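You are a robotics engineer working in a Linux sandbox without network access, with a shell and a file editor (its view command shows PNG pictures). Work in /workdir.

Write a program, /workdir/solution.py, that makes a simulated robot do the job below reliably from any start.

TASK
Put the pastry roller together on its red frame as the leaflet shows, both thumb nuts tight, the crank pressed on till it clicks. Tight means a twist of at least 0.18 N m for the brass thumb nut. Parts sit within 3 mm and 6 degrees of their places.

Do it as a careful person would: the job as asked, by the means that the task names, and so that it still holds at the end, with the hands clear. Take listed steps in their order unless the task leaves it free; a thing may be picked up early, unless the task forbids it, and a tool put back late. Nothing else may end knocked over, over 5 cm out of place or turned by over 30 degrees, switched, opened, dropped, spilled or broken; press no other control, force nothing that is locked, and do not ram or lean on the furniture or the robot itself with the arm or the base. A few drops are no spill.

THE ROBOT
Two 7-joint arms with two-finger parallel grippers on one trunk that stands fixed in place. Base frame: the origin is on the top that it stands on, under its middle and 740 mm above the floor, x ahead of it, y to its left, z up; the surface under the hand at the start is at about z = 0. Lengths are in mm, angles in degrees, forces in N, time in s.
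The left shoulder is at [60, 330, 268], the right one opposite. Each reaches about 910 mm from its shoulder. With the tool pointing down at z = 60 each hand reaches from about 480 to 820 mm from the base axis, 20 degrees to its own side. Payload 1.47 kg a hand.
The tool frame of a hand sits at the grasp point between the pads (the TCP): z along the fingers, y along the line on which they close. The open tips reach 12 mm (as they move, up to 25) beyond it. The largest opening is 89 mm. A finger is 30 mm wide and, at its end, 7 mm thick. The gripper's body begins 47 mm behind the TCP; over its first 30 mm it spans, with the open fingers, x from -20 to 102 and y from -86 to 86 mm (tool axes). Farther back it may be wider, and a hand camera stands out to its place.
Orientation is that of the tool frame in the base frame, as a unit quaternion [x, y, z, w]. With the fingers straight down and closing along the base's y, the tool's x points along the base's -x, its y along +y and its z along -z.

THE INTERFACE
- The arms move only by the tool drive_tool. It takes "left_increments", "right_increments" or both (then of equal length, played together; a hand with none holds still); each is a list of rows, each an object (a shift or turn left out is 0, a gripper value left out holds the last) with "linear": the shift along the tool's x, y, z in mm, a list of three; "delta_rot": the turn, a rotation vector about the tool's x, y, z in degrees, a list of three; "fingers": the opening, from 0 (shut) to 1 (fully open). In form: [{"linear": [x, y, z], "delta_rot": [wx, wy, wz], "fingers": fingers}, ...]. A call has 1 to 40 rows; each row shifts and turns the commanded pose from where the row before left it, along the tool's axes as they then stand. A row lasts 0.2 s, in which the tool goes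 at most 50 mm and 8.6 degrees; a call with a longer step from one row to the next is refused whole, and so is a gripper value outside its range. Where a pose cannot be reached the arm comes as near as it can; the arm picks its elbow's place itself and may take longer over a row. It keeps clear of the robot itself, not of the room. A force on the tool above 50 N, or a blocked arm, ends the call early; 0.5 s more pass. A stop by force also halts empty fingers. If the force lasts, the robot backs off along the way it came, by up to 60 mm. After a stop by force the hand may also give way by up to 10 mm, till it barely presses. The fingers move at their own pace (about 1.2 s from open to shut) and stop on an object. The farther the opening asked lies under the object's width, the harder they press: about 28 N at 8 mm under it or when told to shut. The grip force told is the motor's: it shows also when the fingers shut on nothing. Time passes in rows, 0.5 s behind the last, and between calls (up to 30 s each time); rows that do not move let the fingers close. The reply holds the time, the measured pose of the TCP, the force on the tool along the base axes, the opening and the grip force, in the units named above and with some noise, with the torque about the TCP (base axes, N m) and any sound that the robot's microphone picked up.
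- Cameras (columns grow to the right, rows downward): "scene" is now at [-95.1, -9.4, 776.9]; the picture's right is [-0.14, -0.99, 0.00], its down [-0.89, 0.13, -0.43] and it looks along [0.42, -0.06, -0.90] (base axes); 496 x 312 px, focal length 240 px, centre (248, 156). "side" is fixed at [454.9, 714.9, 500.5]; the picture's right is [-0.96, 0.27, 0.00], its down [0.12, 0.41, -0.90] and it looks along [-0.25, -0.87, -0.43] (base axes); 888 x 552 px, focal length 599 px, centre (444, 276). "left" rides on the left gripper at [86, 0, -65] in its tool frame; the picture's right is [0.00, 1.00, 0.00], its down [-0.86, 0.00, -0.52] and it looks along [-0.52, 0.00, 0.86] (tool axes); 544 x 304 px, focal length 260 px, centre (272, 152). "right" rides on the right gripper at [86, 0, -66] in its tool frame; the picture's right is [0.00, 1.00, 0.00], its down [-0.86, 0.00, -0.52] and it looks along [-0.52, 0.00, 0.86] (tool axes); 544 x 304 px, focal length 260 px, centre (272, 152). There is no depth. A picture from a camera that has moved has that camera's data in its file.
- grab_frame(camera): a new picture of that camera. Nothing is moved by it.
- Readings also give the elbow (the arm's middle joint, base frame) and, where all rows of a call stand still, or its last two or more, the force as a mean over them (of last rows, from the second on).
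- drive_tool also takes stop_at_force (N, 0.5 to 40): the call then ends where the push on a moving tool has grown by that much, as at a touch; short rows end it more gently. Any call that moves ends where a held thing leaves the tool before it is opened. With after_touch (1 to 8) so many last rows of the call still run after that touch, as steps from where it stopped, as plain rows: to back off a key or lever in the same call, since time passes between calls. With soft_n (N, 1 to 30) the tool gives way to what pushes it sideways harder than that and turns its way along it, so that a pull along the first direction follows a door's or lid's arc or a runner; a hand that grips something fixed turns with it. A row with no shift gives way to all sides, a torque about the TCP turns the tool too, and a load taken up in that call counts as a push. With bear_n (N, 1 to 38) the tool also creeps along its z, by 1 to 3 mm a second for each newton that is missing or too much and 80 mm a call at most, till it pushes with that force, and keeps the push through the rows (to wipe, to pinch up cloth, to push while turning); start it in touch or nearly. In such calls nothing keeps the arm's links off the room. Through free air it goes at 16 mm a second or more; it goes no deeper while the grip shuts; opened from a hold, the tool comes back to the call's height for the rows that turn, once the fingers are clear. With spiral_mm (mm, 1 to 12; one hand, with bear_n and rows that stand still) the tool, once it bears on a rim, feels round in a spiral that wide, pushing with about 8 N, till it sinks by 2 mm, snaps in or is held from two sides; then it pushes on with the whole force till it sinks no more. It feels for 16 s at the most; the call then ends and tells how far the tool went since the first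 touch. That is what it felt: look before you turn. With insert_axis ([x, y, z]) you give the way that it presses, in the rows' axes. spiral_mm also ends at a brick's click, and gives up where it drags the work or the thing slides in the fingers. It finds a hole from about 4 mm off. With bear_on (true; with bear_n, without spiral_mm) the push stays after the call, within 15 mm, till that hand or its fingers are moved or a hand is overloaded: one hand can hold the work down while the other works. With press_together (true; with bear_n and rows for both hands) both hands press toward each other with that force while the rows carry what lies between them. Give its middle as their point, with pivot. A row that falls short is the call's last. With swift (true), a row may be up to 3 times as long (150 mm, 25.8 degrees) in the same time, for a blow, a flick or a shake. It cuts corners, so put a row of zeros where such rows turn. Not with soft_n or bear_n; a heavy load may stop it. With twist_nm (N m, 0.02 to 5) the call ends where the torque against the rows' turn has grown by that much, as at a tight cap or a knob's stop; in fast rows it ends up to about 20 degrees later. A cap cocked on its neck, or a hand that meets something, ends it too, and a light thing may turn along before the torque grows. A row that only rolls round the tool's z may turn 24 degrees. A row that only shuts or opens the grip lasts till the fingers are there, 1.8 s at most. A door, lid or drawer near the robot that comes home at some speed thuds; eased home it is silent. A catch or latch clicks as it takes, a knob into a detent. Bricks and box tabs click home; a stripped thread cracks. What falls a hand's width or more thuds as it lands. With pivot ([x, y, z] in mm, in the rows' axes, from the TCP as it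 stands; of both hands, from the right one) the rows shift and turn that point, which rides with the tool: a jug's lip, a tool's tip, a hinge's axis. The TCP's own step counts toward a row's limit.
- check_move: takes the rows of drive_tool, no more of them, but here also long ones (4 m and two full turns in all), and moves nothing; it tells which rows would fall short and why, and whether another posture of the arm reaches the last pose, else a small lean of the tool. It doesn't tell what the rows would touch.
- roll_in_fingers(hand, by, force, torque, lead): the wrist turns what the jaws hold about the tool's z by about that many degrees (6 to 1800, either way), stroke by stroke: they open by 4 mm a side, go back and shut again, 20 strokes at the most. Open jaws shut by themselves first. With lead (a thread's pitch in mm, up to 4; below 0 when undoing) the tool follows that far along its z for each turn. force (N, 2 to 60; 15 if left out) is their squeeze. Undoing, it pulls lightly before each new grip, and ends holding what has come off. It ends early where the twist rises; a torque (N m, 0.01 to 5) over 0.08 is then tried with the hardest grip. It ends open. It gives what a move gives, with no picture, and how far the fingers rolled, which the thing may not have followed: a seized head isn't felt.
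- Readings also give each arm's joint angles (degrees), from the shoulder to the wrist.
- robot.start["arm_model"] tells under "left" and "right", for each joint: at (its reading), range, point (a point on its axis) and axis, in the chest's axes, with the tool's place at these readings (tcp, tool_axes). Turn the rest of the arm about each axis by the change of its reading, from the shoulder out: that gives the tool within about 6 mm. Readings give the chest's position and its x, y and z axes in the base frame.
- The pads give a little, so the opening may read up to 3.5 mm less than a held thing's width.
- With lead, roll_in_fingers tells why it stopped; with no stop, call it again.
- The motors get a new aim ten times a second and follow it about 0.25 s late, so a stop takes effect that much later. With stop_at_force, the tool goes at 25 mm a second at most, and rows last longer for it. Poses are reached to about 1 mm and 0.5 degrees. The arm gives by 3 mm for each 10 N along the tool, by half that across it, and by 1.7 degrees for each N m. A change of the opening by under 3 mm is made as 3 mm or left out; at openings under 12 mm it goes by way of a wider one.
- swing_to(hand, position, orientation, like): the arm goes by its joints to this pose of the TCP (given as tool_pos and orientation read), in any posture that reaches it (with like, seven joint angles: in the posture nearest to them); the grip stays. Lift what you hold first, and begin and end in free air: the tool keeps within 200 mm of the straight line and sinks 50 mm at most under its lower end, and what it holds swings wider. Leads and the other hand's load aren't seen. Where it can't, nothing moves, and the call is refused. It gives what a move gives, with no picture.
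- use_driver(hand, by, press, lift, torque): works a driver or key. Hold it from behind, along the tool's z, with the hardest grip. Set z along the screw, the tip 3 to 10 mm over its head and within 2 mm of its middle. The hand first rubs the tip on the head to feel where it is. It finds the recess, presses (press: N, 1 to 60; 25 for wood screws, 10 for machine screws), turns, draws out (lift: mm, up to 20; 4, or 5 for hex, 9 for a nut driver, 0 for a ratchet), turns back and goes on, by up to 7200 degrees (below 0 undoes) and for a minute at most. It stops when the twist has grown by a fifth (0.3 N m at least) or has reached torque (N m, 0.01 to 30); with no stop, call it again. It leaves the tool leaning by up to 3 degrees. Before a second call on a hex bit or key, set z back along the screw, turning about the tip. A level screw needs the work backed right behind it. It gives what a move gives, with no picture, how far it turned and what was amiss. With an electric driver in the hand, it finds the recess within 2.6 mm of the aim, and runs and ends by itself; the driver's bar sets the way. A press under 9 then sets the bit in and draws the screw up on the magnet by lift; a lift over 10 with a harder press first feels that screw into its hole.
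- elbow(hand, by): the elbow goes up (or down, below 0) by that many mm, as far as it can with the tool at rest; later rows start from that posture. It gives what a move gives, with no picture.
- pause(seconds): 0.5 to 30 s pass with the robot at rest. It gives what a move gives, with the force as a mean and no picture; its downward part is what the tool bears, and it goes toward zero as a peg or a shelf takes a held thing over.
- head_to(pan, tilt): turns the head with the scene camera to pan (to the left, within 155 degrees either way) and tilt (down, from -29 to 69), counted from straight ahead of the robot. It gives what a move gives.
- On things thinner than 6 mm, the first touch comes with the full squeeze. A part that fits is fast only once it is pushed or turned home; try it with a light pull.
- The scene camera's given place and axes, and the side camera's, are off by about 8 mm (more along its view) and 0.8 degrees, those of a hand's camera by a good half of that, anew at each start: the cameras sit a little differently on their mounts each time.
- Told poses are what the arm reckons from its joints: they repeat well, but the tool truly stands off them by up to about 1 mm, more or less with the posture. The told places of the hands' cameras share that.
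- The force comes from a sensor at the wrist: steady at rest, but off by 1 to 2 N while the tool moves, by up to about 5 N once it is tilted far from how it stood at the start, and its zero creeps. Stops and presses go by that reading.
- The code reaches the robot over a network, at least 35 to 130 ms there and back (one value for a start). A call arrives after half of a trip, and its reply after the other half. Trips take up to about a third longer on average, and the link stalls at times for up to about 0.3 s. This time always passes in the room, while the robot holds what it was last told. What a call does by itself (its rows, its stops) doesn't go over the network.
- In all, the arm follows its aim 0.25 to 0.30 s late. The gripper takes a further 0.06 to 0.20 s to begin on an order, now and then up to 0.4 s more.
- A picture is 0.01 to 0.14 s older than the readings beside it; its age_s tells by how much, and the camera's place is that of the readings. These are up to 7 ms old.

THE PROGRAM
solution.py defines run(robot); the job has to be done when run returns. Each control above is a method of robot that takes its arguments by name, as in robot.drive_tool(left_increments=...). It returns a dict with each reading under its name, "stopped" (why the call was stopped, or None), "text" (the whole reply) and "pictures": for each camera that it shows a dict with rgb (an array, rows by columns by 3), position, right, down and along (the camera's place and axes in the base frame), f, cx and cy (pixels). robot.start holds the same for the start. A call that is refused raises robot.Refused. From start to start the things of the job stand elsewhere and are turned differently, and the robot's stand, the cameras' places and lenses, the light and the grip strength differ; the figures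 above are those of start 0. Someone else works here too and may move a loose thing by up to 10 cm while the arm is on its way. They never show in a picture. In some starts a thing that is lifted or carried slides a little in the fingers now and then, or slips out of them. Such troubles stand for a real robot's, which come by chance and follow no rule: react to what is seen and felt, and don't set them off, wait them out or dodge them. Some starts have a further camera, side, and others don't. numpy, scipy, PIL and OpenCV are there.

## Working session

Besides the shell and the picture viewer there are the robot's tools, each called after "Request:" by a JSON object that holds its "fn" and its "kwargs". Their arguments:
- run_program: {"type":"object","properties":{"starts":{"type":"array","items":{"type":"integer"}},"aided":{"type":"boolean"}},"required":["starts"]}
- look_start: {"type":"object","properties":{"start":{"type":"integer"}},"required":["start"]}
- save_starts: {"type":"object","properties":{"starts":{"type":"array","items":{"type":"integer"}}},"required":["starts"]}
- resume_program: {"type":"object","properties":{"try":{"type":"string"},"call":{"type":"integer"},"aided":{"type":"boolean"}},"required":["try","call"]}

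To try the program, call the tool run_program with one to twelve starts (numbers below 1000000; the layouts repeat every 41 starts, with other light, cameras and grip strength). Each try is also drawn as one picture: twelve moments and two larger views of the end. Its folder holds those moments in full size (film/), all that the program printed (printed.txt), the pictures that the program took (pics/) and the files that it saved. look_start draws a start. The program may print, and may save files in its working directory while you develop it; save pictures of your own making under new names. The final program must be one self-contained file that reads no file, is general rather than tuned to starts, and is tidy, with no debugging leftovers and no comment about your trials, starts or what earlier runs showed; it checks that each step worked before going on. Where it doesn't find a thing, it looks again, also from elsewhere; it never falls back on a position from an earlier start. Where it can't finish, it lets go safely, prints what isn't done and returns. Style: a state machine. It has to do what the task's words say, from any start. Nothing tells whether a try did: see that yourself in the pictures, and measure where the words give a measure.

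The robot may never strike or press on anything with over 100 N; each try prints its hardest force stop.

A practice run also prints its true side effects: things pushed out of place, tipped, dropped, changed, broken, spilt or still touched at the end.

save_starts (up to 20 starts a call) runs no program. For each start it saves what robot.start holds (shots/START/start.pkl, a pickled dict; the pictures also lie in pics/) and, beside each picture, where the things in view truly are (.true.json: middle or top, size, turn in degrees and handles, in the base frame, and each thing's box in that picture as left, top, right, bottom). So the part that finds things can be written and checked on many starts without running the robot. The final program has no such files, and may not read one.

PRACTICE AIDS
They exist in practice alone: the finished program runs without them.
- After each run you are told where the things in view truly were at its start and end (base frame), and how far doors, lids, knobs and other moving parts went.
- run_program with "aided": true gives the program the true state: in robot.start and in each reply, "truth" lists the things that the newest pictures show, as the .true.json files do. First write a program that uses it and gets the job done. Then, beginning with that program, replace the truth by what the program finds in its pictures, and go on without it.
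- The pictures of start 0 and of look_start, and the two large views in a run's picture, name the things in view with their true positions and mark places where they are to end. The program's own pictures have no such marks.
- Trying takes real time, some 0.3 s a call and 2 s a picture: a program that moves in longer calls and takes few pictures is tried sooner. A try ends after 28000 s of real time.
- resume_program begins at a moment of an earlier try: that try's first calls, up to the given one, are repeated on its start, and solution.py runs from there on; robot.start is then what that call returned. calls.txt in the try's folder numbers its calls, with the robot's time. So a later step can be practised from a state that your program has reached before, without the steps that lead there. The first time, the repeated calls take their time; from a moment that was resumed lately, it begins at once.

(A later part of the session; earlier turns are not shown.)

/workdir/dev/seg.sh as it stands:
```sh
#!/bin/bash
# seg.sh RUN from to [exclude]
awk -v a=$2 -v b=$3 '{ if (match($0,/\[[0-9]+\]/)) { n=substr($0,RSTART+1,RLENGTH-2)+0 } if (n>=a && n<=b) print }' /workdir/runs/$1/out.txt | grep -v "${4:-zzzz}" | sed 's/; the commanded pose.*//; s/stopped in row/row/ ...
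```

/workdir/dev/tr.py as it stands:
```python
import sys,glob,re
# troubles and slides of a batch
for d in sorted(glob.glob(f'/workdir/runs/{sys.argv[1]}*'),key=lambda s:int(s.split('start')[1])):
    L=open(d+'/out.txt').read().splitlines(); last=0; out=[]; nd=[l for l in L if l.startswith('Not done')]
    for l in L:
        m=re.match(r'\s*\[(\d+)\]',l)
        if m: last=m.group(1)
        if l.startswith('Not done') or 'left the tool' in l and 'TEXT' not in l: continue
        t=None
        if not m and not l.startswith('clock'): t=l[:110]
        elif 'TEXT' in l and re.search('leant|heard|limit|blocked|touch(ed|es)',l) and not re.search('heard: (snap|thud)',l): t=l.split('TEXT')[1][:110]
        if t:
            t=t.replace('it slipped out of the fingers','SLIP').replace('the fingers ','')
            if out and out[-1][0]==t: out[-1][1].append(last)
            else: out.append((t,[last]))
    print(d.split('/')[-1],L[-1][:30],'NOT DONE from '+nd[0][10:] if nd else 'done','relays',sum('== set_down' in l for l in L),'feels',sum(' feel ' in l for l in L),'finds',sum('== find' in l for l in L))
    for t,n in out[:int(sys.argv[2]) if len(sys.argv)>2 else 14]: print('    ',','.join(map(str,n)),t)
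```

Request:
{"fn": "run_program", "kwargs": {"starts": [73,74,75,76,79,87,95,98,106,108,110,111], "aided": true}}

```text
start 73: the program ran to its end; ended at 1000 s after 484 calls; force stops 0; side effects: none; picture: runs/041_start73/film.png
truly, at the start (base frame, mm): bearing block middle [220.0, 99.0, 15.0], turned 23.0 degrees; bearing block middle [209.0, 207.0, 15.0], turned 60.0 degrees; roller spacer middle [460.0, 294.0, 5.0], turned -49.0 degrees; bearing block middle [167.0, -39.0, 15.0], turned -92.0 degrees; bearing block middle [302.0, 143.0, 15.0], turned -72.0 degrees; roller spacer middle [429.0, -12.0, 5.0], turned -148.0 degrees; wooden drive roller middle [379.0, -215.0, 18.0], turned -69.0 degrees; white top roller middle [347.0, -304.0, 18.0], turned -91.0 degrees; roller bridge middle [447.0, 165.0, 12.0], turned -95.0 degrees; feed chute middle [184.0, -116.0, 9.0], turned 177.0 degrees; brass thumb nut middle [274.0, 64.0, 9.0], turned -79.0 degrees; brass thumb nut middle [197.0, 12.0, 9.0], turned -121.0 degrees; roller crank middle [493.0, -317.0, 10.0], turned 12.0 degrees; pink tiffin tier middle [325.0, -560.0, 15.0], turned 0.0 degrees; pastry roller leaflet middle [604.0, -49.0, 133.0], turned -91.0 degrees
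truly, at the end (base frame, mm): bearing block middle [339.0, 10.0, 70.0], turned -90.0 degrees; bearing block middle [341.0, -130.0, 109.0], turned 90.0 degrees; roller spacer middle [339.0, 10.0, 89.0], turned -90.0 degrees; bearing block middle [341.0, 10.0, 109.0], turned -90.0 degrees; bearing block middle [340.0, -130.0, 70.0], turned -90.0 degrees; roller spacer middle [340.0, -130.0, 89.0], turned -90.0 degrees; wooden drive roller middle [339.0, -68.0, 79.0], turned -180.0 degrees; white top roller middle [341.0, -60.0, 118.0], turned 0.0 degrees; roller bridge middle [340.0, -60.0, 136.0], turned 90.0 degrees; feed chute middle [284.0, -60.0, 102.0], turned 90.0 degrees; brass thumb nut middle [360.0, -130.0, 157.0], turned 67.0 degrees; brass thumb nut middle [320.0, 10.0, 157.0], turned -159.0 degrees; roller crank middle [337.0, -176.0, 54.0], turned 180.0 degrees; blue tiffin lid middle [325.0, -688.0, 14.0], turned 0.0 degrees; stamp spring middle [390.0, 612.0, 11.0], turned -90.0 degrees; stamp spring middle [390.0, 540.0, 11.0], turned -90.0 degrees
[481] t=994 == withdraw (crank)
  [482] travel right [ 300. -700.  330.] 207
clock 999.5 real 2202 cpu 72

start 74: the program ran to its end; ended at 1181 s after 568 calls; force stops 0; side effects: none; picture: runs/041_start74/film.png
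truly, at the start (base frame, mm): bearing block middle [255.0, 173.0, 15.0], turned 155.0 degrees; bearing block middle [534.0, 187.0, 15.0], turned -51.0 degrees; roller spacer middle [410.0, 66.0, 5.0], turned 71.0 degrees; bearing block middle [293.0, 249.0, 15.0], turned 28.0 degrees; bearing block middle [191.0, 322.0, 15.0], turned 14.0 degrees; roller spacer middle [208.0, 77.0, 5.0], turned -169.0 degrees; wooden drive roller middle [346.0, -204.0, 18.0], turned -89.0 degrees; white top roller middle [333.0, -274.0, 18.0], turned -92.0 degrees; roller bridge middle [410.0, 182.0, 12.0], turned -89.0 degrees; feed chute middle [141.0, -178.0, 9.0], turned 82.0 degrees; brass thumb nut middle [461.0, -84.0, 9.0], turned -111.0 degrees; brass thumb nut middle [166.0, 154.0, 9.0], turned 84.0 degrees; roller crank middle [278.0, -356.0, 10.0], turned 4.0 degrees; pastry roller leaflet middle [615.0, -102.0, 133.0], turned -88.0 degrees
truly, at the end (base frame, mm): bearing block middle [340.0, -130.0, 70.0], turned -90.0 degrees; bearing block middle [340.0, 10.0, 70.0], turned 90.0 degrees; roller spacer middle [340.0, -130.0, 89.0], turned 90.0 degrees; bearing block middle [340.0, 10.0, 109.0], turned -90.0 degrees; bearing block middle [340.0, -130.0, 109.0], turned 90.0 degrees; roller spacer middle [340.0, 10.0, 89.0], turned 90.0 degrees; wooden drive roller middle [340.0, -68.0, 79.0], turned -180.0 degrees; white top roller middle [341.0, -59.0, 118.0], turned 0.0 degrees; roller bridge middle [340.0, -60.0, 136.0], turned -90.0 degrees; feed chute middle [284.0, -60.0, 102.0], turned 90.0 degrees; brass thumb nut middle [320.0, 10.0, 157.0], turned 153.0 degrees; brass thumb nut middle [360.0, -130.0, 157.0], turned 138.0 degrees; roller crank middle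 [338.0, -176.0, 54.0], turned -180.0 degrees; blue tiffin lid middle [325.0, -688.0, 14.0], turned 0.0 degrees; stamp spring middle [390.0, 612.0, 11.0], turned -90.0 degrees; stamp spring middle [390.0, 540.0, 11.0], turned -90.0 degrees
[565] t=1173 == withdraw (crank)
  [566] travel right [ 300. -700.  330.] 207
clock 1180.5 real 2929 cpu 108

start 75: the program ran to its end; ended at 1140 s after 551 calls; force stops 0; side effects: none; picture: runs/041_start75/film.png
truly, at the start (base frame, mm): bearing block middle [141.0, -33.0, 15.0], turned -78.0 degrees; bearing block middle [128.0, -91.0, 15.0], turned -51.0 degrees; roller spacer middle [232.0, 301.0, 5.0], turned 118.0 degrees; bearing block middle [381.0, 34.0, 15.0], turned 177.0 degrees; bearing block middle [157.0, 58.0, 15.0], turned -139.0 degrees; roller spacer middle [96.0, 232.0, 5.0], turned 27.0 degrees; wooden drive roller middle [282.0, -210.0, 18.0], turned -101.0 degrees; white top roller middle [309.0, -292.0, 18.0], turned -91.0 degrees; roller bridge middle [383.0, 230.0, 12.0], turned -113.0 degrees; feed chute middle [396.0, -89.0, 9.0], turned -134.0 degrees; brass thumb nut middle [260.0, 83.0, 9.0], turned 158.0 degrees; brass thumb nut middle [177.0, 154.0, 9.0], turned -162.0 degrees; roller crank middle [332.0, -392.0, 10.0], turned 8.0 degrees; pink tiffin tier middle [275.0, -560.0, 15.0], turned 0.0 degrees; pastry roller leaflet middle [569.0, -78.0, 133.0], turned -91.0 degrees; blue tiffin lid middle [275.0, -688.0, 14.0], turned 0.0 degrees
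truly, at the end (base frame, mm): bearing block middle [290.0, -130.0, 109.0], turned -90.0 degrees; bearing block middle [289.0, -130.0, 70.0], turned -90.0 degrees; roller spacer middle [290.0, 11.0, 89.0], turned 90.0 degrees; bearing block middle [290.0, 11.0, 70.0], turned 90.0 degrees; bearing block middle [290.0, 10.0, 109.0], turned 90.0 degrees; roller spacer middle [290.0, -129.0, 89.0], turned 90.0 degrees; wooden drive roller middle [290.0, -67.0, 79.0], turned 180.0 degrees; white top roller middle [290.0, -60.0, 118.0], turned 0.0 degrees; roller bridge middle [290.0, -60.0, 136.0], turned 90.0 degrees; feed chute middle [235.0, -61.0, 102.0], turned -90.0 degrees; brass thumb nut middle [270.0, 10.0, 157.0], turned -33.0 degrees; brass thumb nut middle [310.0, -130.0, 157.0], turned -33.0 degrees; roller crank middle [288.0, -176.0, 54.0], turned 180.0 degrees; stamp spring middle [340.0, 612.0, 11.0], turned -90.0 degrees; blue tiffin lid middle [275.0, -688.0, 14.0], turned 0.0 degrees; stamp spring middle [340.0, 540.0, 11.0], turned -90.0 degrees
[548] t=1132 == withdraw (crank)
  [549] travel right [ 300. -700.  330.] 207
clock 1139.5 real 2733 cpu 83

start 76: the program ran to its end; ended at 1060 s after 501 calls; force stops 0; side effects: none; picture: runs/041_start76/film.png
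truly, at the start (base frame, mm): bearing block middle [159.0, -57.0, 15.0], turned 113.0 degrees; bearing block middle [133.0, 52.0, 15.0], turned -94.0 degrees; roller spacer middle [183.0, -143.0, 5.0], turned 122.0 degrees; bearing block middle [325.0, 76.0, 15.0], turned 93.0 degrees; bearing block middle [454.0, 12.0, 15.0], turned -35.0 degrees; roller spacer middle [295.0, 228.0, 5.0], turned 132.0 degrees; wooden drive roller middle [383.0, -281.0, 18.0], turned -93.0 degrees; white top roller middle [372.0, -356.0, 18.0], turned -87.0 degrees; roller bridge middle [445.0, 163.0, 12.0], turned -101.0 degrees; feed chute middle [198.0, -280.0, 9.0], turned 131.0 degrees; brass thumb nut middle [142.0, 0.0, 9.0], turned -96.0 degrees; brass thumb nut middle [368.0, 213.0, 9.0], turned 85.0 degrees; roller crank middle [290.0, -444.0, 10.0], turned -17.0 degrees; pastry roller leaflet middle [608.0, -156.0, 133.0], turned -91.0 degrees; pink tiffin tier middle [325.0, -610.0, 15.0], turned 0.0 degrees; green tiffin tier middle [145.0, -610.0, 15.0], turned 0.0 degrees
truly, at the end (base frame, mm): bearing block middle [341.0, -40.0, 109.0], turned -90.0 degrees; bearing block middle [341.0, -180.0, 109.0], turned -90.0 degrees; roller spacer middle [340.0, -180.0, 89.0], turned 90.0 degrees; bearing block middle [340.0, -40.0, 70.0], turned 90.0 degrees; bearing block middle [340.0, -180.0, 70.0], turned -90.0 degrees; roller spacer middle [340.0, -40.0, 89.0], turned 90.0 degrees; wooden drive roller middle [340.0, -117.0, 79.0], turned 180.0 degrees; white top roller middle [341.0, -110.0, 118.0], turned 180.0 degrees; roller bridge middle [340.0, -110.0, 136.0], turned -90.0 degrees; feed chute middle [284.0, -110.0, 102.0], turned -90.0 degrees; brass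 thumb nut middle [360.0, -180.0, 157.0], turned 103.0 degrees; brass thumb nut middle [320.0, -40.0, 157.0], turned -123.0 degrees; roller crank middle [338.0, -226.0, 54.0], turned 180.0 degrees; blue tiffin lid middle [325.0, -738.0, 14.0], turned 0.0 degrees; pink tiffin tier middle [325.0, -610.0, 15.0], turned 0.0 degrees; green stamp plunger middle [280.0, 660.0, 34.0], turned -78.0 degrees
[498] t=1053 == withdraw (crank)
  [499] travel right [ 300. -700.  330.] 207
clock 1060.1 real 2419 cpu 81

start 79: the program ran to its end; ended at 1073 s after 518 calls; force stops 0; side effects: none; picture: runs/041_start79/film.png
truly, at the start (base frame, mm): bearing block middle [199.0, -286.0, 15.0], turned 145.0 degrees; bearing block middle [252.0, -19.0, 15.0], turned 132.0 degrees; roller spacer middle [270.0, -105.0, 5.0], turned 23.0 degrees; bearing block middle [430.0, -221.0, 15.0], turned 47.0 degrees; bearing block middle [136.0, -188.0, 15.0], turned 58.0 degrees; roller spacer middle [417.0, 51.0, 5.0], turned -36.0 degrees; wooden drive roller middle [411.0, -426.0, 18.0], turned -79.0 degrees; white top roller middle [427.0, -505.0, 18.0], turned -91.0 degrees; roller bridge middle [455.0, -90.0, 12.0], turned -88.0 degrees; feed chute middle [154.0, -475.0, 9.0], turned 8.0 degrees; brass thumb nut middle [165.0, -99.0, 9.0], turned 109.0 degrees; brass thumb nut middle [122.0, -13.0, 9.0], turned -102.0 degrees; roller crank middle [387.0, -581.0, 10.0], turned 9.0 degrees; pastry roller leaflet middle [618.0, -222.0, 133.0], turned -90.0 degrees; yellow stamp shell middle [360.0, 170.0, 17.0], turned -90.0 degrees; orange stamp shell middle [280.0, 170.0, 17.0], turned -82.0 degrees
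truly, at the end (base frame, mm): bearing block middle [341.0, -330.0, 109.0], turned 90.0 degrees; bearing block middle [340.0, -189.0, 70.0], turned 90.0 degrees; roller spacer middle [341.0, -330.0, 89.0], turned -90.0 degrees; bearing block middle [340.0, -331.0, 70.0], turned 90.0 degrees; bearing block middle [341.0, -190.0, 109.0], turned 90.0 degrees; roller spacer middle [340.0, -190.0, 89.0], turned -89.0 degrees; wooden drive roller middle [340.0, -268.0, 80.0], turned 180.0 degrees; white top roller middle [341.0, -260.0, 118.0], turned 0.0 degrees; roller bridge middle [340.0, -260.0, 136.0], turned -90.0 degrees; feed chute middle [284.0, -260.0, 102.0], turned 90.0 degrees; brass thumb nut middle [320.0, -190.0, 157.0], turned -155.0 degrees; brass thumb nut middle [360.0, -330.0, 157.0], turned -152.0 degrees; roller crank middle [341.0, -376.0, 54.0], turned 0.0 degrees; stamp spring middle [390.0, 412.0, 11.0], turned -90.0 degrees; pink tiffin tier middle [325.0, -760.0, 15.0], turned 0.0 degrees; stamp spring middle [390.0, 340.0, 11.0], turned -90.0 degrees
[516] t=1069 == withdraw (crank)
  [517] travel right [ 300. -700.  330.] 207
clock 1072.8 real 2471 cpu 77

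start 87: the program ran to its end; ended at 1216 s after 620 calls; force stops 0; side effects: none; picture: runs/041_start87/film.png
truly, at the start (base frame, mm): bearing block middle [173.0, -123.0, 15.0], turned 128.0 degrees; bearing block middle [207.0, 154.0, 15.0], turned -69.0 degrees; roller spacer middle [174.0, 65.0, 5.0], turned -120.0 degrees; bearing block middle [433.0, -113.0, 15.0], turned 160.0 degrees; bearing block middle [379.0, 147.0, 15.0], turned -58.0 degrees; roller spacer middle [386.0, 71.0, 5.0], turned 2.0 degrees; wooden drive roller middle [374.0, -266.0, 18.0], turned -85.0 degrees; white top roller middle [354.0, -338.0, 18.0], turned -81.0 degrees; roller bridge middle [484.0, 151.0, 12.0], turned -91.0 degrees; feed chute middle [519.0, -500.0, 9.0], turned -75.0 degrees; brass thumb nut middle [416.0, -27.0, 9.0], turned -163.0 degrees; brass thumb nut middle [210.0, -61.0, 9.0], turned 155.0 degrees; roller crank middle [323.0, -423.0, 10.0], turned 3.0 degrees; pastry roller leaflet middle [618.0, -161.0, 133.0], turned -89.0 degrees; pink tiffin tier middle [325.0, -610.0, 15.0], turned 0.0 degrees; green tiffin tier middle [145.0, -610.0, 15.0], turned 0.0 degrees
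truly, at the end (base frame, mm): bearing block middle [339.0, -40.0, 109.0], turned 90.0 degrees; bearing block middle [340.0, -181.0, 109.0], turned 90.0 degrees; roller spacer middle [340.0, -180.0, 89.0], turned -90.0 degrees; bearing block middle [340.0, -39.0, 70.0], turned 90.0 degrees; bearing block middle [340.0, -180.0, 70.0], turned -90.0 degrees; roller spacer middle [340.0, -39.0, 89.0], turned -90.0 degrees; wooden drive roller middle [340.0, -117.0, 79.0], turned 180.0 degrees; white top roller middle [340.0, -110.0, 118.0], turned 0.0 degrees; roller bridge middle [340.0, -110.0, 136.0], turned -90.0 degrees; feed chute middle [284.0, -110.0, 102.0], turned -90.0 degrees; brass thumb nut middle [360.0, -180.0, 157.0], turned 147.0 degrees; brass thumb nut middle [320.0, -40.0, 157.0], turned 71.0 degrees; roller crank middle [338.0, -226.0, 54.0], turned 180.0 degrees; blue tiffin lid middle [325.0, -738.0, 14.0], turned 0.0 degrees; stamp spring middle [390.0, 562.0, 11.0], turned -90.0 degrees; stamp spring middle [390.0, 490.0, 11.0], turned -90.0 degrees
[617] t=1210 == withdraw (crank)
  [618] travel right [ 300. -700.  330.] 207
clock 1215.6 real 2559 cpu 100

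start 95: the program ran to its end; ended at 1129 s after 548 calls; force stops 0; side effects: none; picture: runs/041_start95/film.png
truly, at the start (base frame, mm): bearing block middle [182.0, 79.0, 15.0], turned 129.0 degrees; bearing block middle [76.0, 101.0, 15.0], turned 22.0 degrees; roller spacer middle [158.0, -90.0, 5.0], turned -113.0 degrees; bearing block middle [386.0, -121.0, 15.0], turned 62.0 degrees; bearing block middle [325.0, 147.0, 15.0], turned -169.0 degrees; roller spacer middle [183.0, -181.0, 5.0], turned -84.0 degrees; wooden drive roller middle [339.0, -220.0, 18.0], turned -90.0 degrees; white top roller middle [336.0, -296.0, 18.0], turned -94.0 degrees; roller bridge middle [339.0, 238.0, 12.0], turned -169.0 degrees; feed chute middle [180.0, -274.0, 9.0], turned -125.0 degrees; brass thumb nut middle [148.0, -22.0, 9.0], turned -128.0 degrees; brass thumb nut middle [311.0, 84.0, 9.0], turned 80.0 degrees; roller crank middle [303.0, -379.0, 10.0], turned -24.0 degrees; pastry roller leaflet middle [570.0, -63.0, 133.0], turned -91.0 degrees; pink tiffin tier middle [275.0, -560.0, 15.0], turned 0.0 degrees; blue tiffin lid middle [275.0, -688.0, 14.0], turned 0.0 degrees
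truly, at the end (base frame, mm): bearing block middle [289.0, 10.0, 109.0], turned -89.0 degrees; bearing block middle [290.0, -131.0, 109.0], turned -90.0 degrees; roller spacer middle [290.0, 10.0, 89.0], turned -90.0 degrees; bearing block middle [290.0, 10.0, 70.0], turned -90.0 degrees; bearing block middle [291.0, -130.0, 70.0], turned 90.0 degrees; roller spacer middle [290.0, -130.0, 89.0], turned 90.0 degrees; wooden drive roller middle [291.0, -68.0, 80.0], turned -180.0 degrees; white top roller middle [290.0, -60.0, 118.0], turned 0.0 degrees; roller bridge middle [290.0, -60.0, 136.0], turned 90.0 degrees; feed chute middle [234.0, -60.0, 102.0], turned -90.0 degrees; brass thumb nut middle [310.0, -130.0, 157.0], turned 171.0 degrees; brass thumb nut middle [270.0, 10.0, 157.0], turned -17.0 degrees; roller crank middle [292.0, -176.0, 54.0], turned 0.0 degrees; stamp spring middle [340.0, 612.0, 11.0], turned -90.0 degrees; stamp spring middle [340.0, 540.0, 11.0], turned -90.0 degrees; blue tiffin lid middle [275.0, -688.0, 14.0], turned 0.0 degrees
[545] t=1122 == withdraw (crank)
  [546] travel right [ 300. -700.  330.] 207
clock 1129.3 real 2520 cpu 89

start 98: the program ran to its end; ended at 1097 s after 540 calls; force stops 0; side effects: none; picture: runs/041_start98/film.png
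truly, at the start (base frame, mm): bearing block middle [325.0, 241.0, 15.0], turned 5.0 degrees; bearing block middle [274.0, 177.0, 15.0], turned -108.0 degrees; roller spacer middle [463.0, 20.0, 5.0], turned -108.0 degrees; bearing block middle [133.0, 228.0, 15.0], turned 100.0 degrees; bearing block middle [208.0, -47.0, 15.0], turned -23.0 degrees; roller spacer middle [141.0, 182.0, 5.0], turned 108.0 degrees; wooden drive roller middle [360.0, -215.0, 18.0], turned -74.0 degrees; white top roller middle [348.0, -310.0, 18.0], turned -87.0 degrees; roller bridge middle [409.0, 108.0, 12.0], turned -178.0 degrees; feed chute middle [189.0, -337.0, 9.0], turned 75.0 degrees; brass thumb nut middle [431.0, 308.0, 9.0], turned -69.0 degrees; brass thumb nut middle [395.0, 227.0, 9.0], turned -76.0 degrees; roller crank middle [397.0, -392.0, 10.0], turned -5.0 degrees; pastry roller leaflet middle [618.0, -43.0, 133.0], turned -90.0 degrees; yellow stamp shell middle [360.0, 370.0, 17.0], turned -90.0 degrees; green stamp shell middle [440.0, 370.0, 17.0], turned -100.0 degrees
truly, at the end (base frame, mm): bearing block middle [341.0, 10.0, 109.0], turned 90.0 degrees; bearing block middle [341.0, -130.0, 70.0], turned 90.0 degrees; roller spacer middle [340.0, 10.0, 89.0], turned 90.0 degrees; bearing block middle [341.0, -130.0, 109.0], turned 90.0 degrees; bearing block middle [340.0, 10.0, 70.0], turned -90.0 degrees; roller spacer middle [341.0, -130.0, 89.0], turned -90.0 degrees; wooden drive roller middle [341.0, -68.0, 79.0], turned 0.0 degrees; white top roller middle [341.0, -60.0, 118.0], turned 0.0 degrees; roller bridge middle [340.0, -60.0, 136.0], turned -90.0 degrees; feed chute middle [283.0, -60.0, 102.0], turned 90.0 degrees; brass thumb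 nut middle [320.0, 10.0, 157.0], turned -162.0 degrees; brass thumb nut middle [360.0, -130.0, 157.0], turned -95.0 degrees; roller crank middle [338.0, -176.0, 54.0], turned 180.0 degrees; blue tiffin lid middle [325.0, -688.0, 14.0], turned 0.0 degrees; stamp spring middle [390.0, 540.0, 11.0], turned -90.0 degrees; green stamp plunger middle [280.0, 710.0, 34.0], turned -78.0 degrees
[537] t=1090 == withdraw (crank)
  [538] travel right [ 300. -700.  330.] 207
clock 1097.2 real 2427 cpu 84

start 106: the program ran to its end; ended at 1078 s after 551 calls; force stops 0; side effects: none; picture: runs/041_start106/film.png
truly, at the start (base frame, mm): bearing block middle [409.0, 333.0, 15.0], turned -103.0 degrees; bearing block middle [381.0, 41.0, 15.0], turned 162.0 degrees; roller spacer middle [416.0, -82.0, 5.0], turned -38.0 degrees; bearing block middle [148.0, 205.0, 15.0], turned -124.0 degrees; bearing block middle [205.0, 300.0, 15.0], turned -163.0 degrees; roller spacer middle [241.0, 219.0, 5.0], turned 31.0 degrees; wooden drive roller middle [320.0, -151.0, 18.0], turned -92.0 degrees; white top roller middle [340.0, -236.0, 18.0], turned -93.0 degrees; roller bridge middle [409.0, 223.0, 12.0], turned -83.0 degrees; feed chute middle [118.0, 16.0, 9.0], turned 111.0 degrees; brass thumb nut middle [326.0, 152.0, 9.0], turned -136.0 degrees; brass thumb nut middle [429.0, 7.0, 9.0], turned -168.0 degrees; roller crank middle [324.0, -309.0, 10.0], turned 13.0 degrees; pastry roller leaflet middle [569.0, -10.0, 133.0], turned -90.0 degrees; yellow stamp shell middle [310.0, 420.0, 17.0], turned -90.0 degrees; green stamp shell middle [390.0, 420.0, 17.0], turned -100.0 degrees
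truly, at the end (base frame, mm): bearing block middle [291.0, 60.0, 70.0], turned -90.0 degrees; bearing block middle [291.0, -80.0, 70.0], turned 90.0 degrees; roller spacer middle [290.0, 60.0, 89.0], turned -89.0 degrees; bearing block middle [291.0, 60.0, 109.0], turned 90.0 degrees; bearing block middle [290.0, -80.0, 109.0], turned 90.0 degrees; roller spacer middle [291.0, -80.0, 89.0], turned 90.0 degrees; wooden drive roller middle [291.0, -18.0, 80.0], turned -180.0 degrees; white top roller middle [291.0, -10.0, 118.0], turned 0.0 degrees; roller bridge middle [290.0, -10.0, 136.0], turned -90.0 degrees; feed chute middle [234.0, -9.0, 102.0], turned 90.0 degrees; brass thumb nut middle [310.0, -80.0, 157.0], turned -96.0 degrees; brass thumb nut middle [270.0, 60.0, 157.0], turned -66.0 degrees; roller crank middle [289.0, -126.0, 54.0], turned -180.0 degrees; stamp spring middle [340.0, 590.0, 11.0], turned -90.0 degrees; stamp spring middle [340.0, 662.0, 11.0], turned -90.0 degrees; orange stamp button middle [400.0, 590.0, 10.0], turned -90.0 degrees
[548] t=1072 == withdraw (crank)
  [549] travel right [ 300. -700.  330.] 207
clock 1077.6 real 2361 cpu 83

start 108: the program ran to its end; ended at 1179 s after 604 calls; force stops 0; side effects: none; picture: runs/041_start108/film.png
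truly, at the start (base frame, mm): bearing block middle [164.0, -250.0, 15.0], turned 75.0 degrees; bearing block middle [352.0, -16.0, 15.0], turned -147.0 degrees; roller spacer middle [455.0, -56.0, 5.0], turned -156.0 degrees; bearing block middle [227.0, -319.0, 15.0], turned 37.0 degrees; bearing block middle [114.0, -41.0, 15.0], turned 161.0 degrees; roller spacer middle [214.0, -73.0, 5.0], turned -89.0 degrees; wooden drive roller middle [393.0, -403.0, 18.0], turned -70.0 degrees; white top roller middle [308.0, -495.0, 18.0], turned -91.0 degrees; roller bridge middle [577.0, 30.0, 12.0], turned -22.0 degrees; feed chute middle [120.0, -473.0, 9.0], turned -170.0 degrees; brass thumb nut middle [412.0, -223.0, 9.0], turned -150.0 degrees; brass thumb nut middle [445.0, -167.0, 9.0], turned -98.0 degrees; roller crank middle [391.0, -585.0, 10.0], turned -30.0 degrees; pastry roller leaflet middle [613.0, -264.0, 133.0], turned -89.0 degrees; yellow stamp shell middle [360.0, 170.0, 17.0], turned -90.0 degrees; green stamp shell middle [440.0, 170.0, 17.0], turned -100.0 degrees
truly, at the end (base frame, mm): bearing block middle [341.0, -190.0, 109.0], turned 90.0 degrees; bearing block middle [339.0, -190.0, 70.0], turned -90.0 degrees; roller spacer middle [341.0, -190.0, 89.0], turned 90.0 degrees; bearing block middle [341.0, -330.0, 109.0], turned 90.0 degrees; bearing block middle [339.0, -330.0, 70.0], turned 90.0 degrees; roller spacer middle [340.0, -330.0, 89.0], turned -90.0 degrees; wooden drive roller middle [340.0, -268.0, 79.0], turned -180.0 degrees; white top roller middle [341.0, -260.0, 118.0], turned 0.0 degrees; roller bridge middle [340.0, -260.0, 136.0], turned -90.0 degrees; feed chute middle [284.0, -260.0, 102.0], turned -89.0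 degrees; brass thumb nut middle [360.0, -330.0, 157.0], turned -167.0 degrees; brass thumb nut middle [320.0, -190.0, 157.0], turned 155.0 degrees; roller crank middle [337.0, -376.0, 54.0], turned -180.0 degrees; pink tiffin tier middle [325.0, -760.0, 15.0], turned 0.0 degrees; green stamp plunger middle [280.0, 510.0, 34.0], turned -78.0 degrees; green tiffin tier middle [145.0, -760.0, 15.0], turned 0.0 degrees
[602] t=1176 == withdraw (crank)
  [603] travel right [ 300. -700.  330.] 207
clock 1179.1 real 2517 cpu 115

start 110: the program ran to its end; ended at 1506 s after 802 calls; force stops 0; side effects: none; picture: runs/041_start110/film.png
truly, at the start (base frame, mm): bearing block middle [445.0, -163.0, 15.0], turned -14.0 degrees; bearing block middle [296.0, 98.0, 15.0], turned 20.0 degrees; roller spacer middle [436.0, -19.0, 5.0], turned -36.0 degrees; bearing block middle [450.0, -244.0, 15.0], turned 103.0 degrees; bearing block middle [171.0, -104.0, 15.0], turned 2.0 degrees; roller spacer middle [222.0, -182.0, 5.0], turned -148.0 degrees; wooden drive roller middle [304.0, -296.0, 18.0], turned -91.0 degrees; white top roller middle [357.0, -378.0, 18.0], turned -87.0 degrees; roller bridge middle [441.0, 112.0, 12.0], turned -93.0 degrees; feed chute middle [181.0, -440.0, 9.0], turned -41.0 degrees; brass thumb nut middle [293.0, 177.0, 9.0], turned 127.0 degrees; brass thumb nut middle [261.0, 11.0, 9.0], turned 162.0 degrees; roller crank middle [406.0, -496.0, 10.0], turned -14.0 degrees; pastry roller leaflet middle [619.0, -160.0, 133.0], turned -90.0 degrees; pink tiffin tier middle [325.0, -660.0, 15.0], turned 0.0 degrees; green tiffin tier middle [145.0, -660.0, 15.0], turned 0.0 degrees
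truly, at the end (base frame, mm): bearing block middle [341.0, -90.0, 70.0], turned -90.0 degrees; bearing block middle [341.0, -90.0, 109.0], turned 90.0 degrees; roller spacer middle [340.0, -90.0, 89.0], turned -90.0 degrees; bearing block middle [341.0, -230.0, 70.0], turned 90.0 degrees; bearing block middle [340.0, -230.0, 109.0], turned -90.0 degrees; roller spacer middle [340.0, -230.0, 89.0], turned -90.0 degrees; wooden drive roller middle [340.0, -168.0, 79.0], turned 180.0 degrees; white top roller middle [341.0, -161.0, 118.0], turned 180.0 degrees; roller bridge middle [340.0, -160.0, 136.0], turned -90.0 degrees; feed chute middle [284.0, -160.0, 102.0], turned 90.0 degrees; brass thumb nut middle [320.0, -90.0, 157.0], turned 79.0 degrees; brass thumb nut middle [360.0, -230.0, 157.0], turned -159.0 degrees; roller crank middle [338.0, -276.0, 54.0], turned 180.0 degrees; pink tiffin tier middle [325.0, -660.0, 15.0], turned 0.0 degrees; stamp spring middle [390.0, 440.0, 11.0], turned -90.0 degrees; blue tiffin lid middle [325.0, -788.0, 14.0], turned 0.0 degrees
[799] t=1500 == withdraw (crank)
  [800] travel right [ 300. -700.  330.] 207
clock 1506.2 real 3189 cpu 152

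start 111: the program ran to its end; ended at 1033 s after 492 calls; force stops 0; side effects: none; picture: runs/041_start111/film.png
truly, at the start (base frame, mm): bearing block middle [359.0, -94.0, 15.0], turned 12.0 degrees; bearing block middle [199.0, -53.0, 15.0], turned 105.0 degrees; roller spacer middle [198.0, -148.0, 5.0], turned 144.0 degrees; bearing block middle [460.0, -230.0, 15.0], turned -153.0 degrees; bearing block middle [346.0, -149.0, 15.0], turned -83.0 degrees; roller spacer middle [262.0, -116.0, 5.0], turned 51.0 degrees; wooden drive roller middle [259.0, -411.0, 18.0], turned -84.0 degrees; white top roller middle [393.0, -479.0, 18.0], turned -85.0 degrees; roller bridge middle [429.0, -25.0, 12.0], turned -87.0 degrees; feed chute middle [84.0, -511.0, 9.0], turned 84.0 degrees; brass thumb nut middle [222.0, -219.0, 9.0], turned 72.0 degrees; brass thumb nut middle [238.0, 15.0, 9.0], turned -129.0 degrees; roller crank middle [386.0, -590.0, 10.0], turned 15.0 degrees; pastry roller leaflet middle [612.0, -250.0, 133.0], turned -92.0 degrees; yellow stamp shell middle [360.0, 170.0, 17.0], turned -90.0 degrees; orange stamp shell middle [280.0, 170.0, 17.0], turned -82.0 degrees
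truly, at the end (base frame, mm): bearing block middle [340.0, -330.0, 70.0], turned -90.0 degrees; bearing block middle [341.0, -190.0, 109.0], turned 90.0 degrees; roller spacer middle [340.0, -330.0, 89.0], turned 90.0 degrees; bearing block middle [340.0, -190.0, 70.0], turned -90.0 degrees; bearing block middle [341.0, -330.0, 109.0], turned -90.0 degrees; roller spacer middle [341.0, -190.0, 89.0], turned -90.0 degrees; wooden drive roller middle [340.0, -268.0, 79.0], turned 180.0 degrees; white top roller middle [341.0, -259.0, 118.0], turned 0.0 degrees; roller bridge middle [340.0, -260.0, 136.0], turned -90.0 degrees; feed chute middle [284.0, -260.0, 102.0], turned -90.0 degrees; brass thumb nut middle [360.0, -330.0, 157.0], turned 60.0 degrees; brass thumb nut middle [320.0, -190.0, 157.0], turned -32.0 degrees; roller crank middle [338.0, -376.0, 54.0], turned 180.0 degrees; pink tiffin tier middle [325.0, -760.0, 15.0], turned 0.0 degrees; green stamp plunger middle [280.0, 510.0, 34.0], turned -78.0 degrees; orange stamp plunger middle [360.0, 510.0, 34.0], turned -70.0 degrees
[490] t=1029 == withdraw (crank)
  [491] travel right [ 300. -700.  330.] 207
clock 1033.1 real 2399 cpu 80
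```

```bash
cd /workdir; python3 dev/tr.py 041 20
```

```text
041_start73 clock 999.5 real 2202 cpu 72 done relays 1 feels 1 finds 0
041_start74 clock 1180.5 real 2929 cpu 108 done relays 3 feels 1 finds 1
     347 bridge: SLIP
     405 bridge: it does not go on
041_start75 clock 1139.5 real 2733 cpu 83 done relays 3 feels 2 finds 1
041_start76 clock 1060.1 real 2419 cpu 81 done relays 1 feels 0 finds 1
     337 left thumb nut: did not close on it
041_start79 clock 1072.8 real 2471 cpu 77 done relays 2 feels 2 finds 1
041_start87 clock 1215.6 real 2559 cpu 100 done relays 4 feels 1 finds 2
     228 upper left bearing block: SLIP
     365 white roller: SLIP
041_start95 clock 1129.3 real 2520 cpu 89 done relays 1 feels 1 finds 2
     58 lower left bearing block: SLIP
     227 right spacer: SLIP
041_start98 clock 1097.2 real 2427 cpu 84 done relays 3 feels 1 finds 1
041_start106 clock 1077.6 real 2361 cpu 83 done relays 3 feels 1 finds 1
041_start108 clock 1179.1 real 2517 cpu 115 done relays 5 feels 0 finds 2
     306 upper right bearing block: met something on the way down
041_start110 clock 1506.2 real 3189 cpu 152 done relays 6 feels 0 finds 8
     192 right spacer: SLIP
     389 bridge: SLIP
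     444 left thumb nut: SLIP
     512,639 right thumb nut: SLIP
041_start111 clock 1033.1 real 2399 cpu 80 done relays 2 feels 0 finds 0
```

View /workdir/runs/041_start110/film.png

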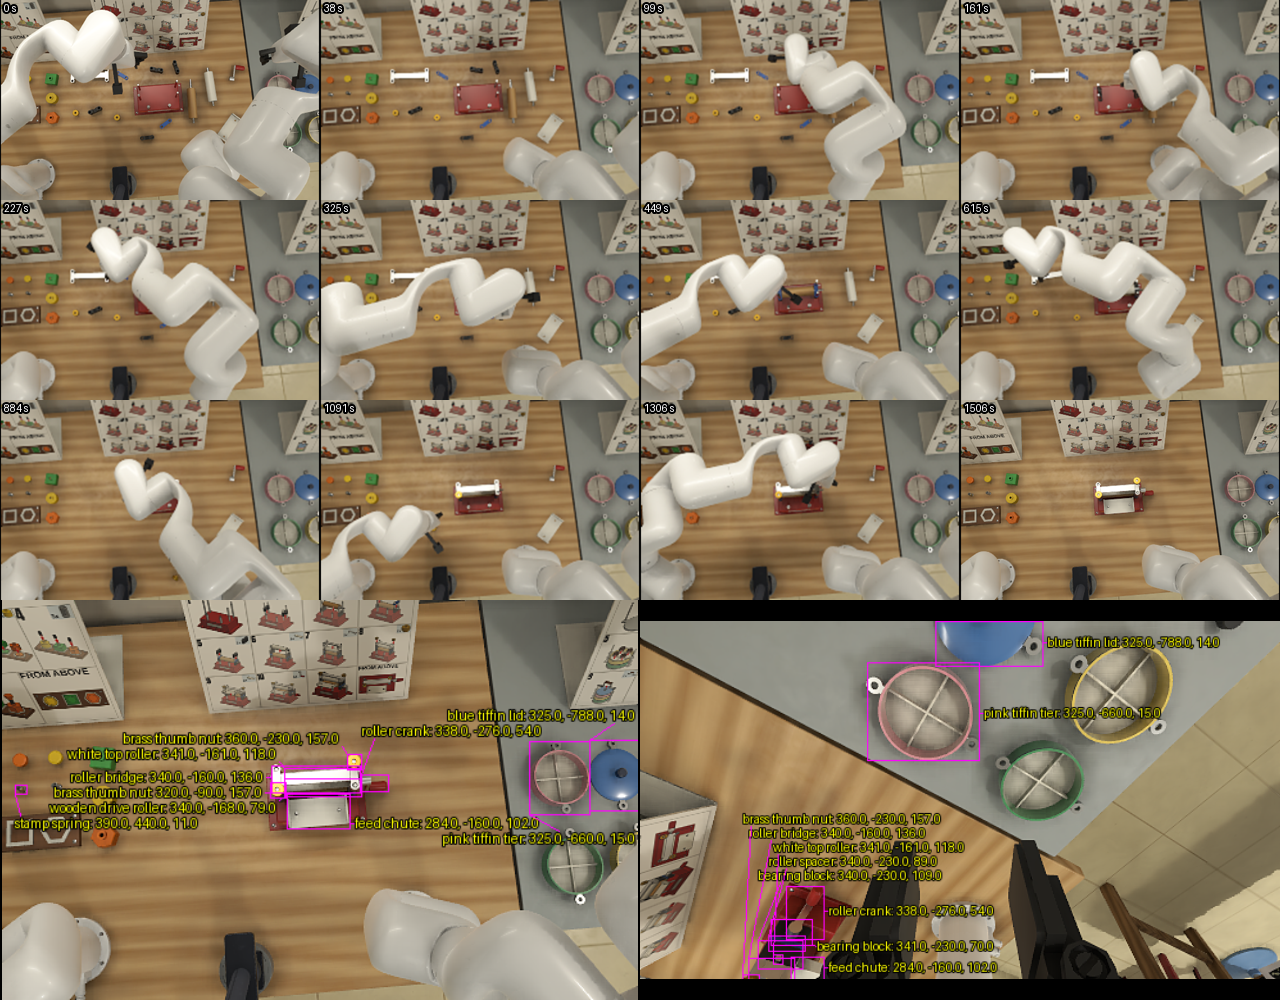

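```bash
cd /workdir; dev/seg.sh 041_start74 340 440 "sighting\|travel" 190
```

```text
 [342] gripped 22.1 [-1. -0.3 0.7] [-0.35 -0.53 0.02 -0. -0. -0.04] [0.66 0.55 0.5 ]
 [342] aside [0. 0. 0.]
 [345] load 22.1 [0.69 0.69] [0. 0.04 0.05] [0. 0.04 0.05]
[345] t=526 == offer (bridge)
 [347] TEXT heard: thud
 [347] TEXT row 7 (left hand): the held thing left the tool
bridge: the left arm: row 7 (left hand): the held thing left the tool
[347] t=528 == recover (bridge)
bridge: it slipped out of the fingers
[349] t=530 == recover (bridge)
[349] t=530 == choose (bridge)
[349] t=530 == find (bridge)
 [356] review thumb nut [461.15 -83.78 8.65] [ 0.29 0.1 -0.02 0. 0. 0. ] [0.66 1. ]
 [356] on frame -2.47 [-0.85 -0.53 -2.47 0.17 -1.4 0.03] [0.33 0.35 0.22 0.83 0.74]
[356] t=537 == choose (bridge)
 [356] try bridge False right 15.54 [411.98 34.08 12. ] [ 0.01 -0.26 -0.97] 39.2 
[361] t=579 == approach (bridge)
 [362] confirm bridge [411.23 34.29 11.75] [-0.75 0.25 -0.18 0. 0. -0.11] [0.9 0.9 0.91 0.84 1. 0.73 0.98]
 [364] confirm bridge [411.62 34.15 11.43] [ 0.22 -0.16 -0.47 0. 0. 0.01] [0.77 0.77 0.83 0.79 0.99 0.68 0.99]
 [366] at grasp [0.23 0.15 0.43] [-0.1 -0.4 0.7]
[366] t=585 == grasp (bridge)
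 [369] gripped 22.1 [ 0.1 -0.5 0.7] [ 0.17 -0.76 -0. 0. 0. -0.25] [0.7 0.65 0.53]
 [369] aside [0. 0. 0.]
 [372] load 22.1 [0.72 0.72] [0.01 0.15 0.14] [0.01 0.15 0.14]
[372] t=590 == set_down (bridge)
 [375] load 22.1 [0.71 0.71] [-0.02 0.18 0.09] [-0.02 0.18 0.09]
 [377] TEXT row 9 (right hand): touch
 [377] set down [ 0.07 0.09 -0.1 ] [-0.3 -1.1 2.8]
[380] t=602 == choose (bridge)
 [380] try bridge True right 0.83 [420. 130. 12.] [-0. -0. -1.] 39.2 
[382] t=604 == approach (bridge)
 [383] confirm bridge [419.91 130.31 11.55] [-0.07 0.34 -0.31 0. -0. 0.28] [0.88 0.88 0.89 0.84 1. 0.87 0.99]
 [385] confirm bridge [420.21 130.17 11.7 ] [ 0.18 -0.12 -0.33 0. -0. -0.03] [0.85 0.85 0.85 0.84 0.96 0.83 0.97]
 [387] at grasp [-0.64 0.13 0.12] [ 0.3 -0.4 0.1]
[387] t=610 == grasp (bridge)
 [390] gripped 22.1 [ 0.7 -0.2 -0.2] [-0.02 0.31 0.03 0. -0. -0.02] [0.78 0.82 0.49]
 [390] aside [0. 0. 0.]
 [393] load 22.1 [0.78 0.78] [ 0.02 -0. 0.08] [ 0.02 -0. 0.08]
[393] t=615 == offer (bridge)
 [396] load 22.1 [0.77 0.77] [ 0.03 -0.07 0.16] [ 0.03 -0.07 0.16]
 [398] load 22.1 [0.79 0.79] [ 0.04 -0.16 0.14] [ 0.04 -0.16 0.14]
 [398] target [ 0.13 0.08 -0. 0. -0. 0.01] [0.87 0.16]
 [399] aim [0.01 0.26 0.34] [-0.26 0.06 -0.19]
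 [400] aim [-0.29 -0.04 0.44] [-0.26 0.06 -0.19]
[400] t=624 == lower (bridge)
 [401] sink 16.44 [-0.39 0.16] [ 0. -0.2 -1.4] [0.04 0. 0. ] True
 [402] sink 5.34 [-0.19 0.16] [ 0.4 -0.5 -1.3] [0.08 0.05 0. ] True
 [403] TEXT row 4 (right hand): touch
 [403] sink 4.74 [0.21 0.16] [ 0.2 -0.2 0.2] [0.22 0.06 0.01] False
 [404] TEXT row 3 (right hand): touch
 [404] sink 4.74 [0.31 0.26] [ 0.2 -0.2 -0.1] [ 0.16 0.02 -0.01] False
 [405] TEXT the right tool went since the first touch: [-0.2, -0.3, -0.6]
 [405] feel 4.24 [-0.2 -0.3 -0.5] None
bridge: it does not go on
[405] t=649 == recover (bridge)
 [407] load 22.1 [0.7 0.7] [0.11 4.13 0.34] [0.11 4.13 0.34]
 [407] SLID 4.23 0.0
[407] t=653 == set_down (bridge)
 [410] load 22.1 [0.77 0.77] [0.05 0.47 0.35] [0.05 0.47 0.35]
 [412] TEXT row 8 (right hand): touch
 [412] set down [-0.18 0.72 0.5 ] [ 0.1 -0.4 -1.2]
[415] t=664 == choose (bridge)
 [415] try bridge True right 2.11 [160. -30. 12.] [ 0. -0. -1.] 39.2 
[417] t=666 == approach (bridge)
 [418] confirm bridge [159.63 -29.03 11.76] [-0.38 0.98 -0.18 0. 0. 0.15] [0.91 0.91 0.92 0.89 1. 0.86 0.98]
 [420] confirm bridge [159.73 -28.79 11.74] [ 0.08 0.11 -0.27 0. 0. -0.1 ] [0.87 0.87 0.89 0.85 0.98 0.83 0.98]
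 [422] at grasp [0.25 0.38 0.02] [ 0.1 -0.2 0.2]
[422] t=672 == grasp (bridge)
 [425] gripped 22.1 [ 0.2 -0.8 0.9] [ 0.2 -0.72 0.05 0. 0. -0.01] [0.77 0.83 0.5 ]
 [425] aside [0. 0. 0.]
 [428] load 22.1 [0.77 0.77] [ 0.02 -0.06 0.02] [ 0.02 -0.06 0.02]
[428] t=677 == offer (bridge)
 [431] load 22.1 [0.78 0.78] [ 0.04 -0.25 0.16] [ 0.04 -0.25 0.16]
 [433] load 22.1 [0.78 0.78] [ 0.05 -0.28 0.07] [ 0.05 -0.28 0.07]
 [433] target [ 0.03 0.21 -0. 0. 0. 0.02] [0.86 0.17]
 [434] aim [ 0.61 -0.02 -0.15] [-0.15 0.08 -0.02]
 [435] aim [ 0.51 -0.12 0.15] [-0.15 0.08 -0.02]
[435] t=686 == lower (bridge)
 [436] sink 16.25 [ 0.21 -0.12] [ 0. -0.2 -1.1] [0.03 0. 0. ] True
 [437] sink 4.95 [ 0.41 -0.02] [ 0.1 -0.3 -1.5] [ 0.07 0.01 -0.02] True
 [438] sink -0.35 [ 0.61 -0.22] [ 0.3 -0.6 -0.6] [ 0.11 -0.01 -0.03] True
[440] t=694 == withdraw_from_part (bridge)
```

```bash
cd /workdir; dev/seg.sh 041_start76 326 362 "travel" 190; echo; dev/seg.sh 041_start108 280 350 "sighting\|review" 200
```

```text
[327] t=485 == withdraw_from_part (bridge)
[329] t=488 == inspect (bridge)
 [330] on frame -0.02 [-0.66 -0.55 -0.02 -0.35 -0.42 -0.05] [0.85 0.88 0.71 0.97 0.94]
[330] t=488 == choose (left thumb nut)
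 [330] try left thumb nut True left 1.08 [367.16 213.73 8.65] [-0. 0. -1.] 43.6 
[332] t=493 == approach (left thumb nut)
 [333] confirm thumb nut [368.52 213.49 8.5 ] [ 1.29 -0.27 -0.07 -0. -0. 0. ] [0.61 0.61 0.55 0.68 1. 0.98 1. ]
 [335] confirm thumb nut [368.57 213.18 8.21] [ 0.07 -0.23 -0.3 0. 0. -0. ] [0.79 0.79 0.68 0.75 1. 0.94 1. ]
 [337] at grasp [ 0.33 0.31 -0.24] [ 0.7 -0.2 0.4]
[337] t=499 == grasp (left thumb nut)
left thumb nut: the fingers did not close on it
[339] t=502 == recover (left thumb nut)
[340] t=505 == choose (left thumb nut)
[340] t=505 == find (left thumb nut)
 [344] TEXT left hand out of reach, approached as far as the arm can: row 1
 [350] review thumb nut [368.53 213.23 8.65] [ 1.38 0.59 0. -0. 0. -0. ] [0. 1.]
 [350] sighting thumb nut [319.72 262.25 8.66] [ 0. -0. 1.] 0.76 0.0 0
 [350] sighting thumb nut [143.74 0.41 11.45] [-0.78 -0. 0.63] 0.66 0.0 1
[350] t=520 == choose (left thumb nut)
 [350] try left thumb nut True left 2.28 [319.72 262.25 8.65] [-0. -0. -1.] 43.6 
[352] t=528 == approach (left thumb nut)
 [353] confirm thumb nut [319.72 262.57 8.49] [ 0.03 0.31 -0.08 -0. 0. 0. ] [0.82 0.82 0.92 0.71 1. 0.96 1. ]
 [355] confirm thumb nut [319.83 262.56 8.26] [ 0.02 0. -0.26 -0. 0. 0. ] [0.81 0.81 0.85 0.78 1. 0.93 1. ]
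 [357] at grasp [ 0.33 -0.6 -0.04] [ 0.4 -0.1 0.4]
[357] t=534 == grasp (left thumb nut)
 [360] gripped 25.2 [ 0.5 -0.2 0.6] [-0.12 0.16 -0.06 -0. -0. 0. ] [0.78 0.76 0.57]
 [360] aside [0. 0. 0.]

[281] t=429 == shove (upper right bearing block)
 [282] confirm bearing block [ 227.67 -320.05 14.76] [ 0.65 -0.78 -0.12 -0. 0. -0.2 ] [0.93 0.93 0.97 0.81 1. 0.97 1. ]
[286] t=439 == choose (upper right bearing block)
[286] t=439 == find (upper right bearing block)
 [287] travel right [ 237.48 -341.65 216. ] 130
 [289] TEXT right hand out of reach, approached as far as the arm can: row 1
 [292] travel right [ 221.78 -357.35 216. ] 216
[295] t=451 == choose (upper right bearing block)
 [295] try upper right bearing block False right 21.48 [ 219.96 -343.44 15. ] [ 0.13 0.6 -0.79] 64.5 
 [296] travel right [ 205.48 -409.43 111.22] 216
 [298] TEXT right hand out of reach, approached as far as the arm can: row 1
 [300] TEXT right hand out of reach, approached as far as the arm can: row 1
 [302] TEXT right hand out of reach, approached as far as the arm can: row 1
[302] t=468 == approach (upper right bearing block)
 [303] confirm bearing block [ 219.51 -343.74 14.92] [-0.45 -0.3 -0.04 0. 0. -0.09] [0.94 0.94 0.97 0.83 1. 0.95 1. ]
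 [305] confirm bearing block [ 219.61 -343.51 14.74] [ 0.05 0.18 -0.25 -0. 0. -0.08] [0.9 0.9 0.98 0.76 1. 1. 1. ]
 [306] TEXT right hand out of reach, approached as far as the arm can: row 7 (row 7: the arm would meet the robot's body; short by 5.0 mm and 0.0 degrees)
upper right bearing block: the fingers met something on the way down
[306] t=472 == recover (upper right bearing block)
[307] t=475 == choose (upper right bearing block)
[307] t=475 == find (upper right bearing block)
 [308] travel right [ 235.26 -343.56 216. ] 130
 [311] TEXT right hand out of reach, approached as far as the arm can: row 1
 [313] travel right [ 219.56 -359.26 216. ] 215
 [315] TEXT right hand out of reach, approached as far as the arm can: row 1
 [317] TEXT right hand out of reach, approached as far as the arm can: row 1
[318] t=489 == choose (upper right bearing block)
 [318] try upper right bearing block False right 25.77 [ 219.76 -343.46 15. ] [ 0.18 0.8 -0.57] 64.5 
 [319] travel right [ 199.9 -434.05 87.26] 216
 [321] TEXT right hand out of reach, approached as far as the arm can: row 1
 [323] TEXT right hand out of reach, approached as far as the arm can: row 1
[324] t=503 == approach (upper right bearing block)
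 [325] confirm bearing block [ 219.47 -343.92 14.69] [-0.29 -0.53 -0.17 0. -0. 0.12] [0.94 0.94 0.97 0.82 1. 0.99 1. ]
 [327] confirm bearing block [ 219.58 -343.71 14.57] [ 0.07 0.2 -0.38 0. -0. -0.09] [0.85 0.85 0.94 0.77 1. 0.99 0.96]
 [329] at grasp [-0.09 0.06 0.29] [ 1.4 -0.5 0. ]
[329] t=508 == grasp (upper right bearing block)
 [332] gripped 54.7 [ 1.4 -0.6 0.4] [ 0.01 0.01 -0.01 0. -0. -0.07] [0.96 0.64 0.77]
 [332] aside [0. 0. 0.]
 [335] load 54.7 [0.93 0.93] [-0.45 0.43 0.37] [-0.45 0.43 0.37]
[335] t=514 == set_down (upper right bearing block)
 [336] travel right [206.77 -90.03 91.81] 180
 [339] load 54.7 [0.92 0.92] [-0.46 0.46 0.37] [-0.46 0.46 0.37]
 [341] set down [-1.07 -0.27 -0.11] [ 0.1 -2. 4.5]
[344] t=529 == choose (upper right bearing block)
 [344] try upper right bearing block True right 1.32 [200. -90. 15.] [-0. -0. -1.] 32 
 [345] travel right [200. -90. 148.] 180
 [348] TEXT right hand out of reach, approached as far as the arm can: row 1
[348] t=536 == approach (upper right bearing block)
 [349] confirm bearing block [198.41 -90.29 14.75] [-1.58 -0.23 -0.13 -0. 0. 0.04] [0.94 0.94 0.97 0.82 1. 0.94 1. ]
```

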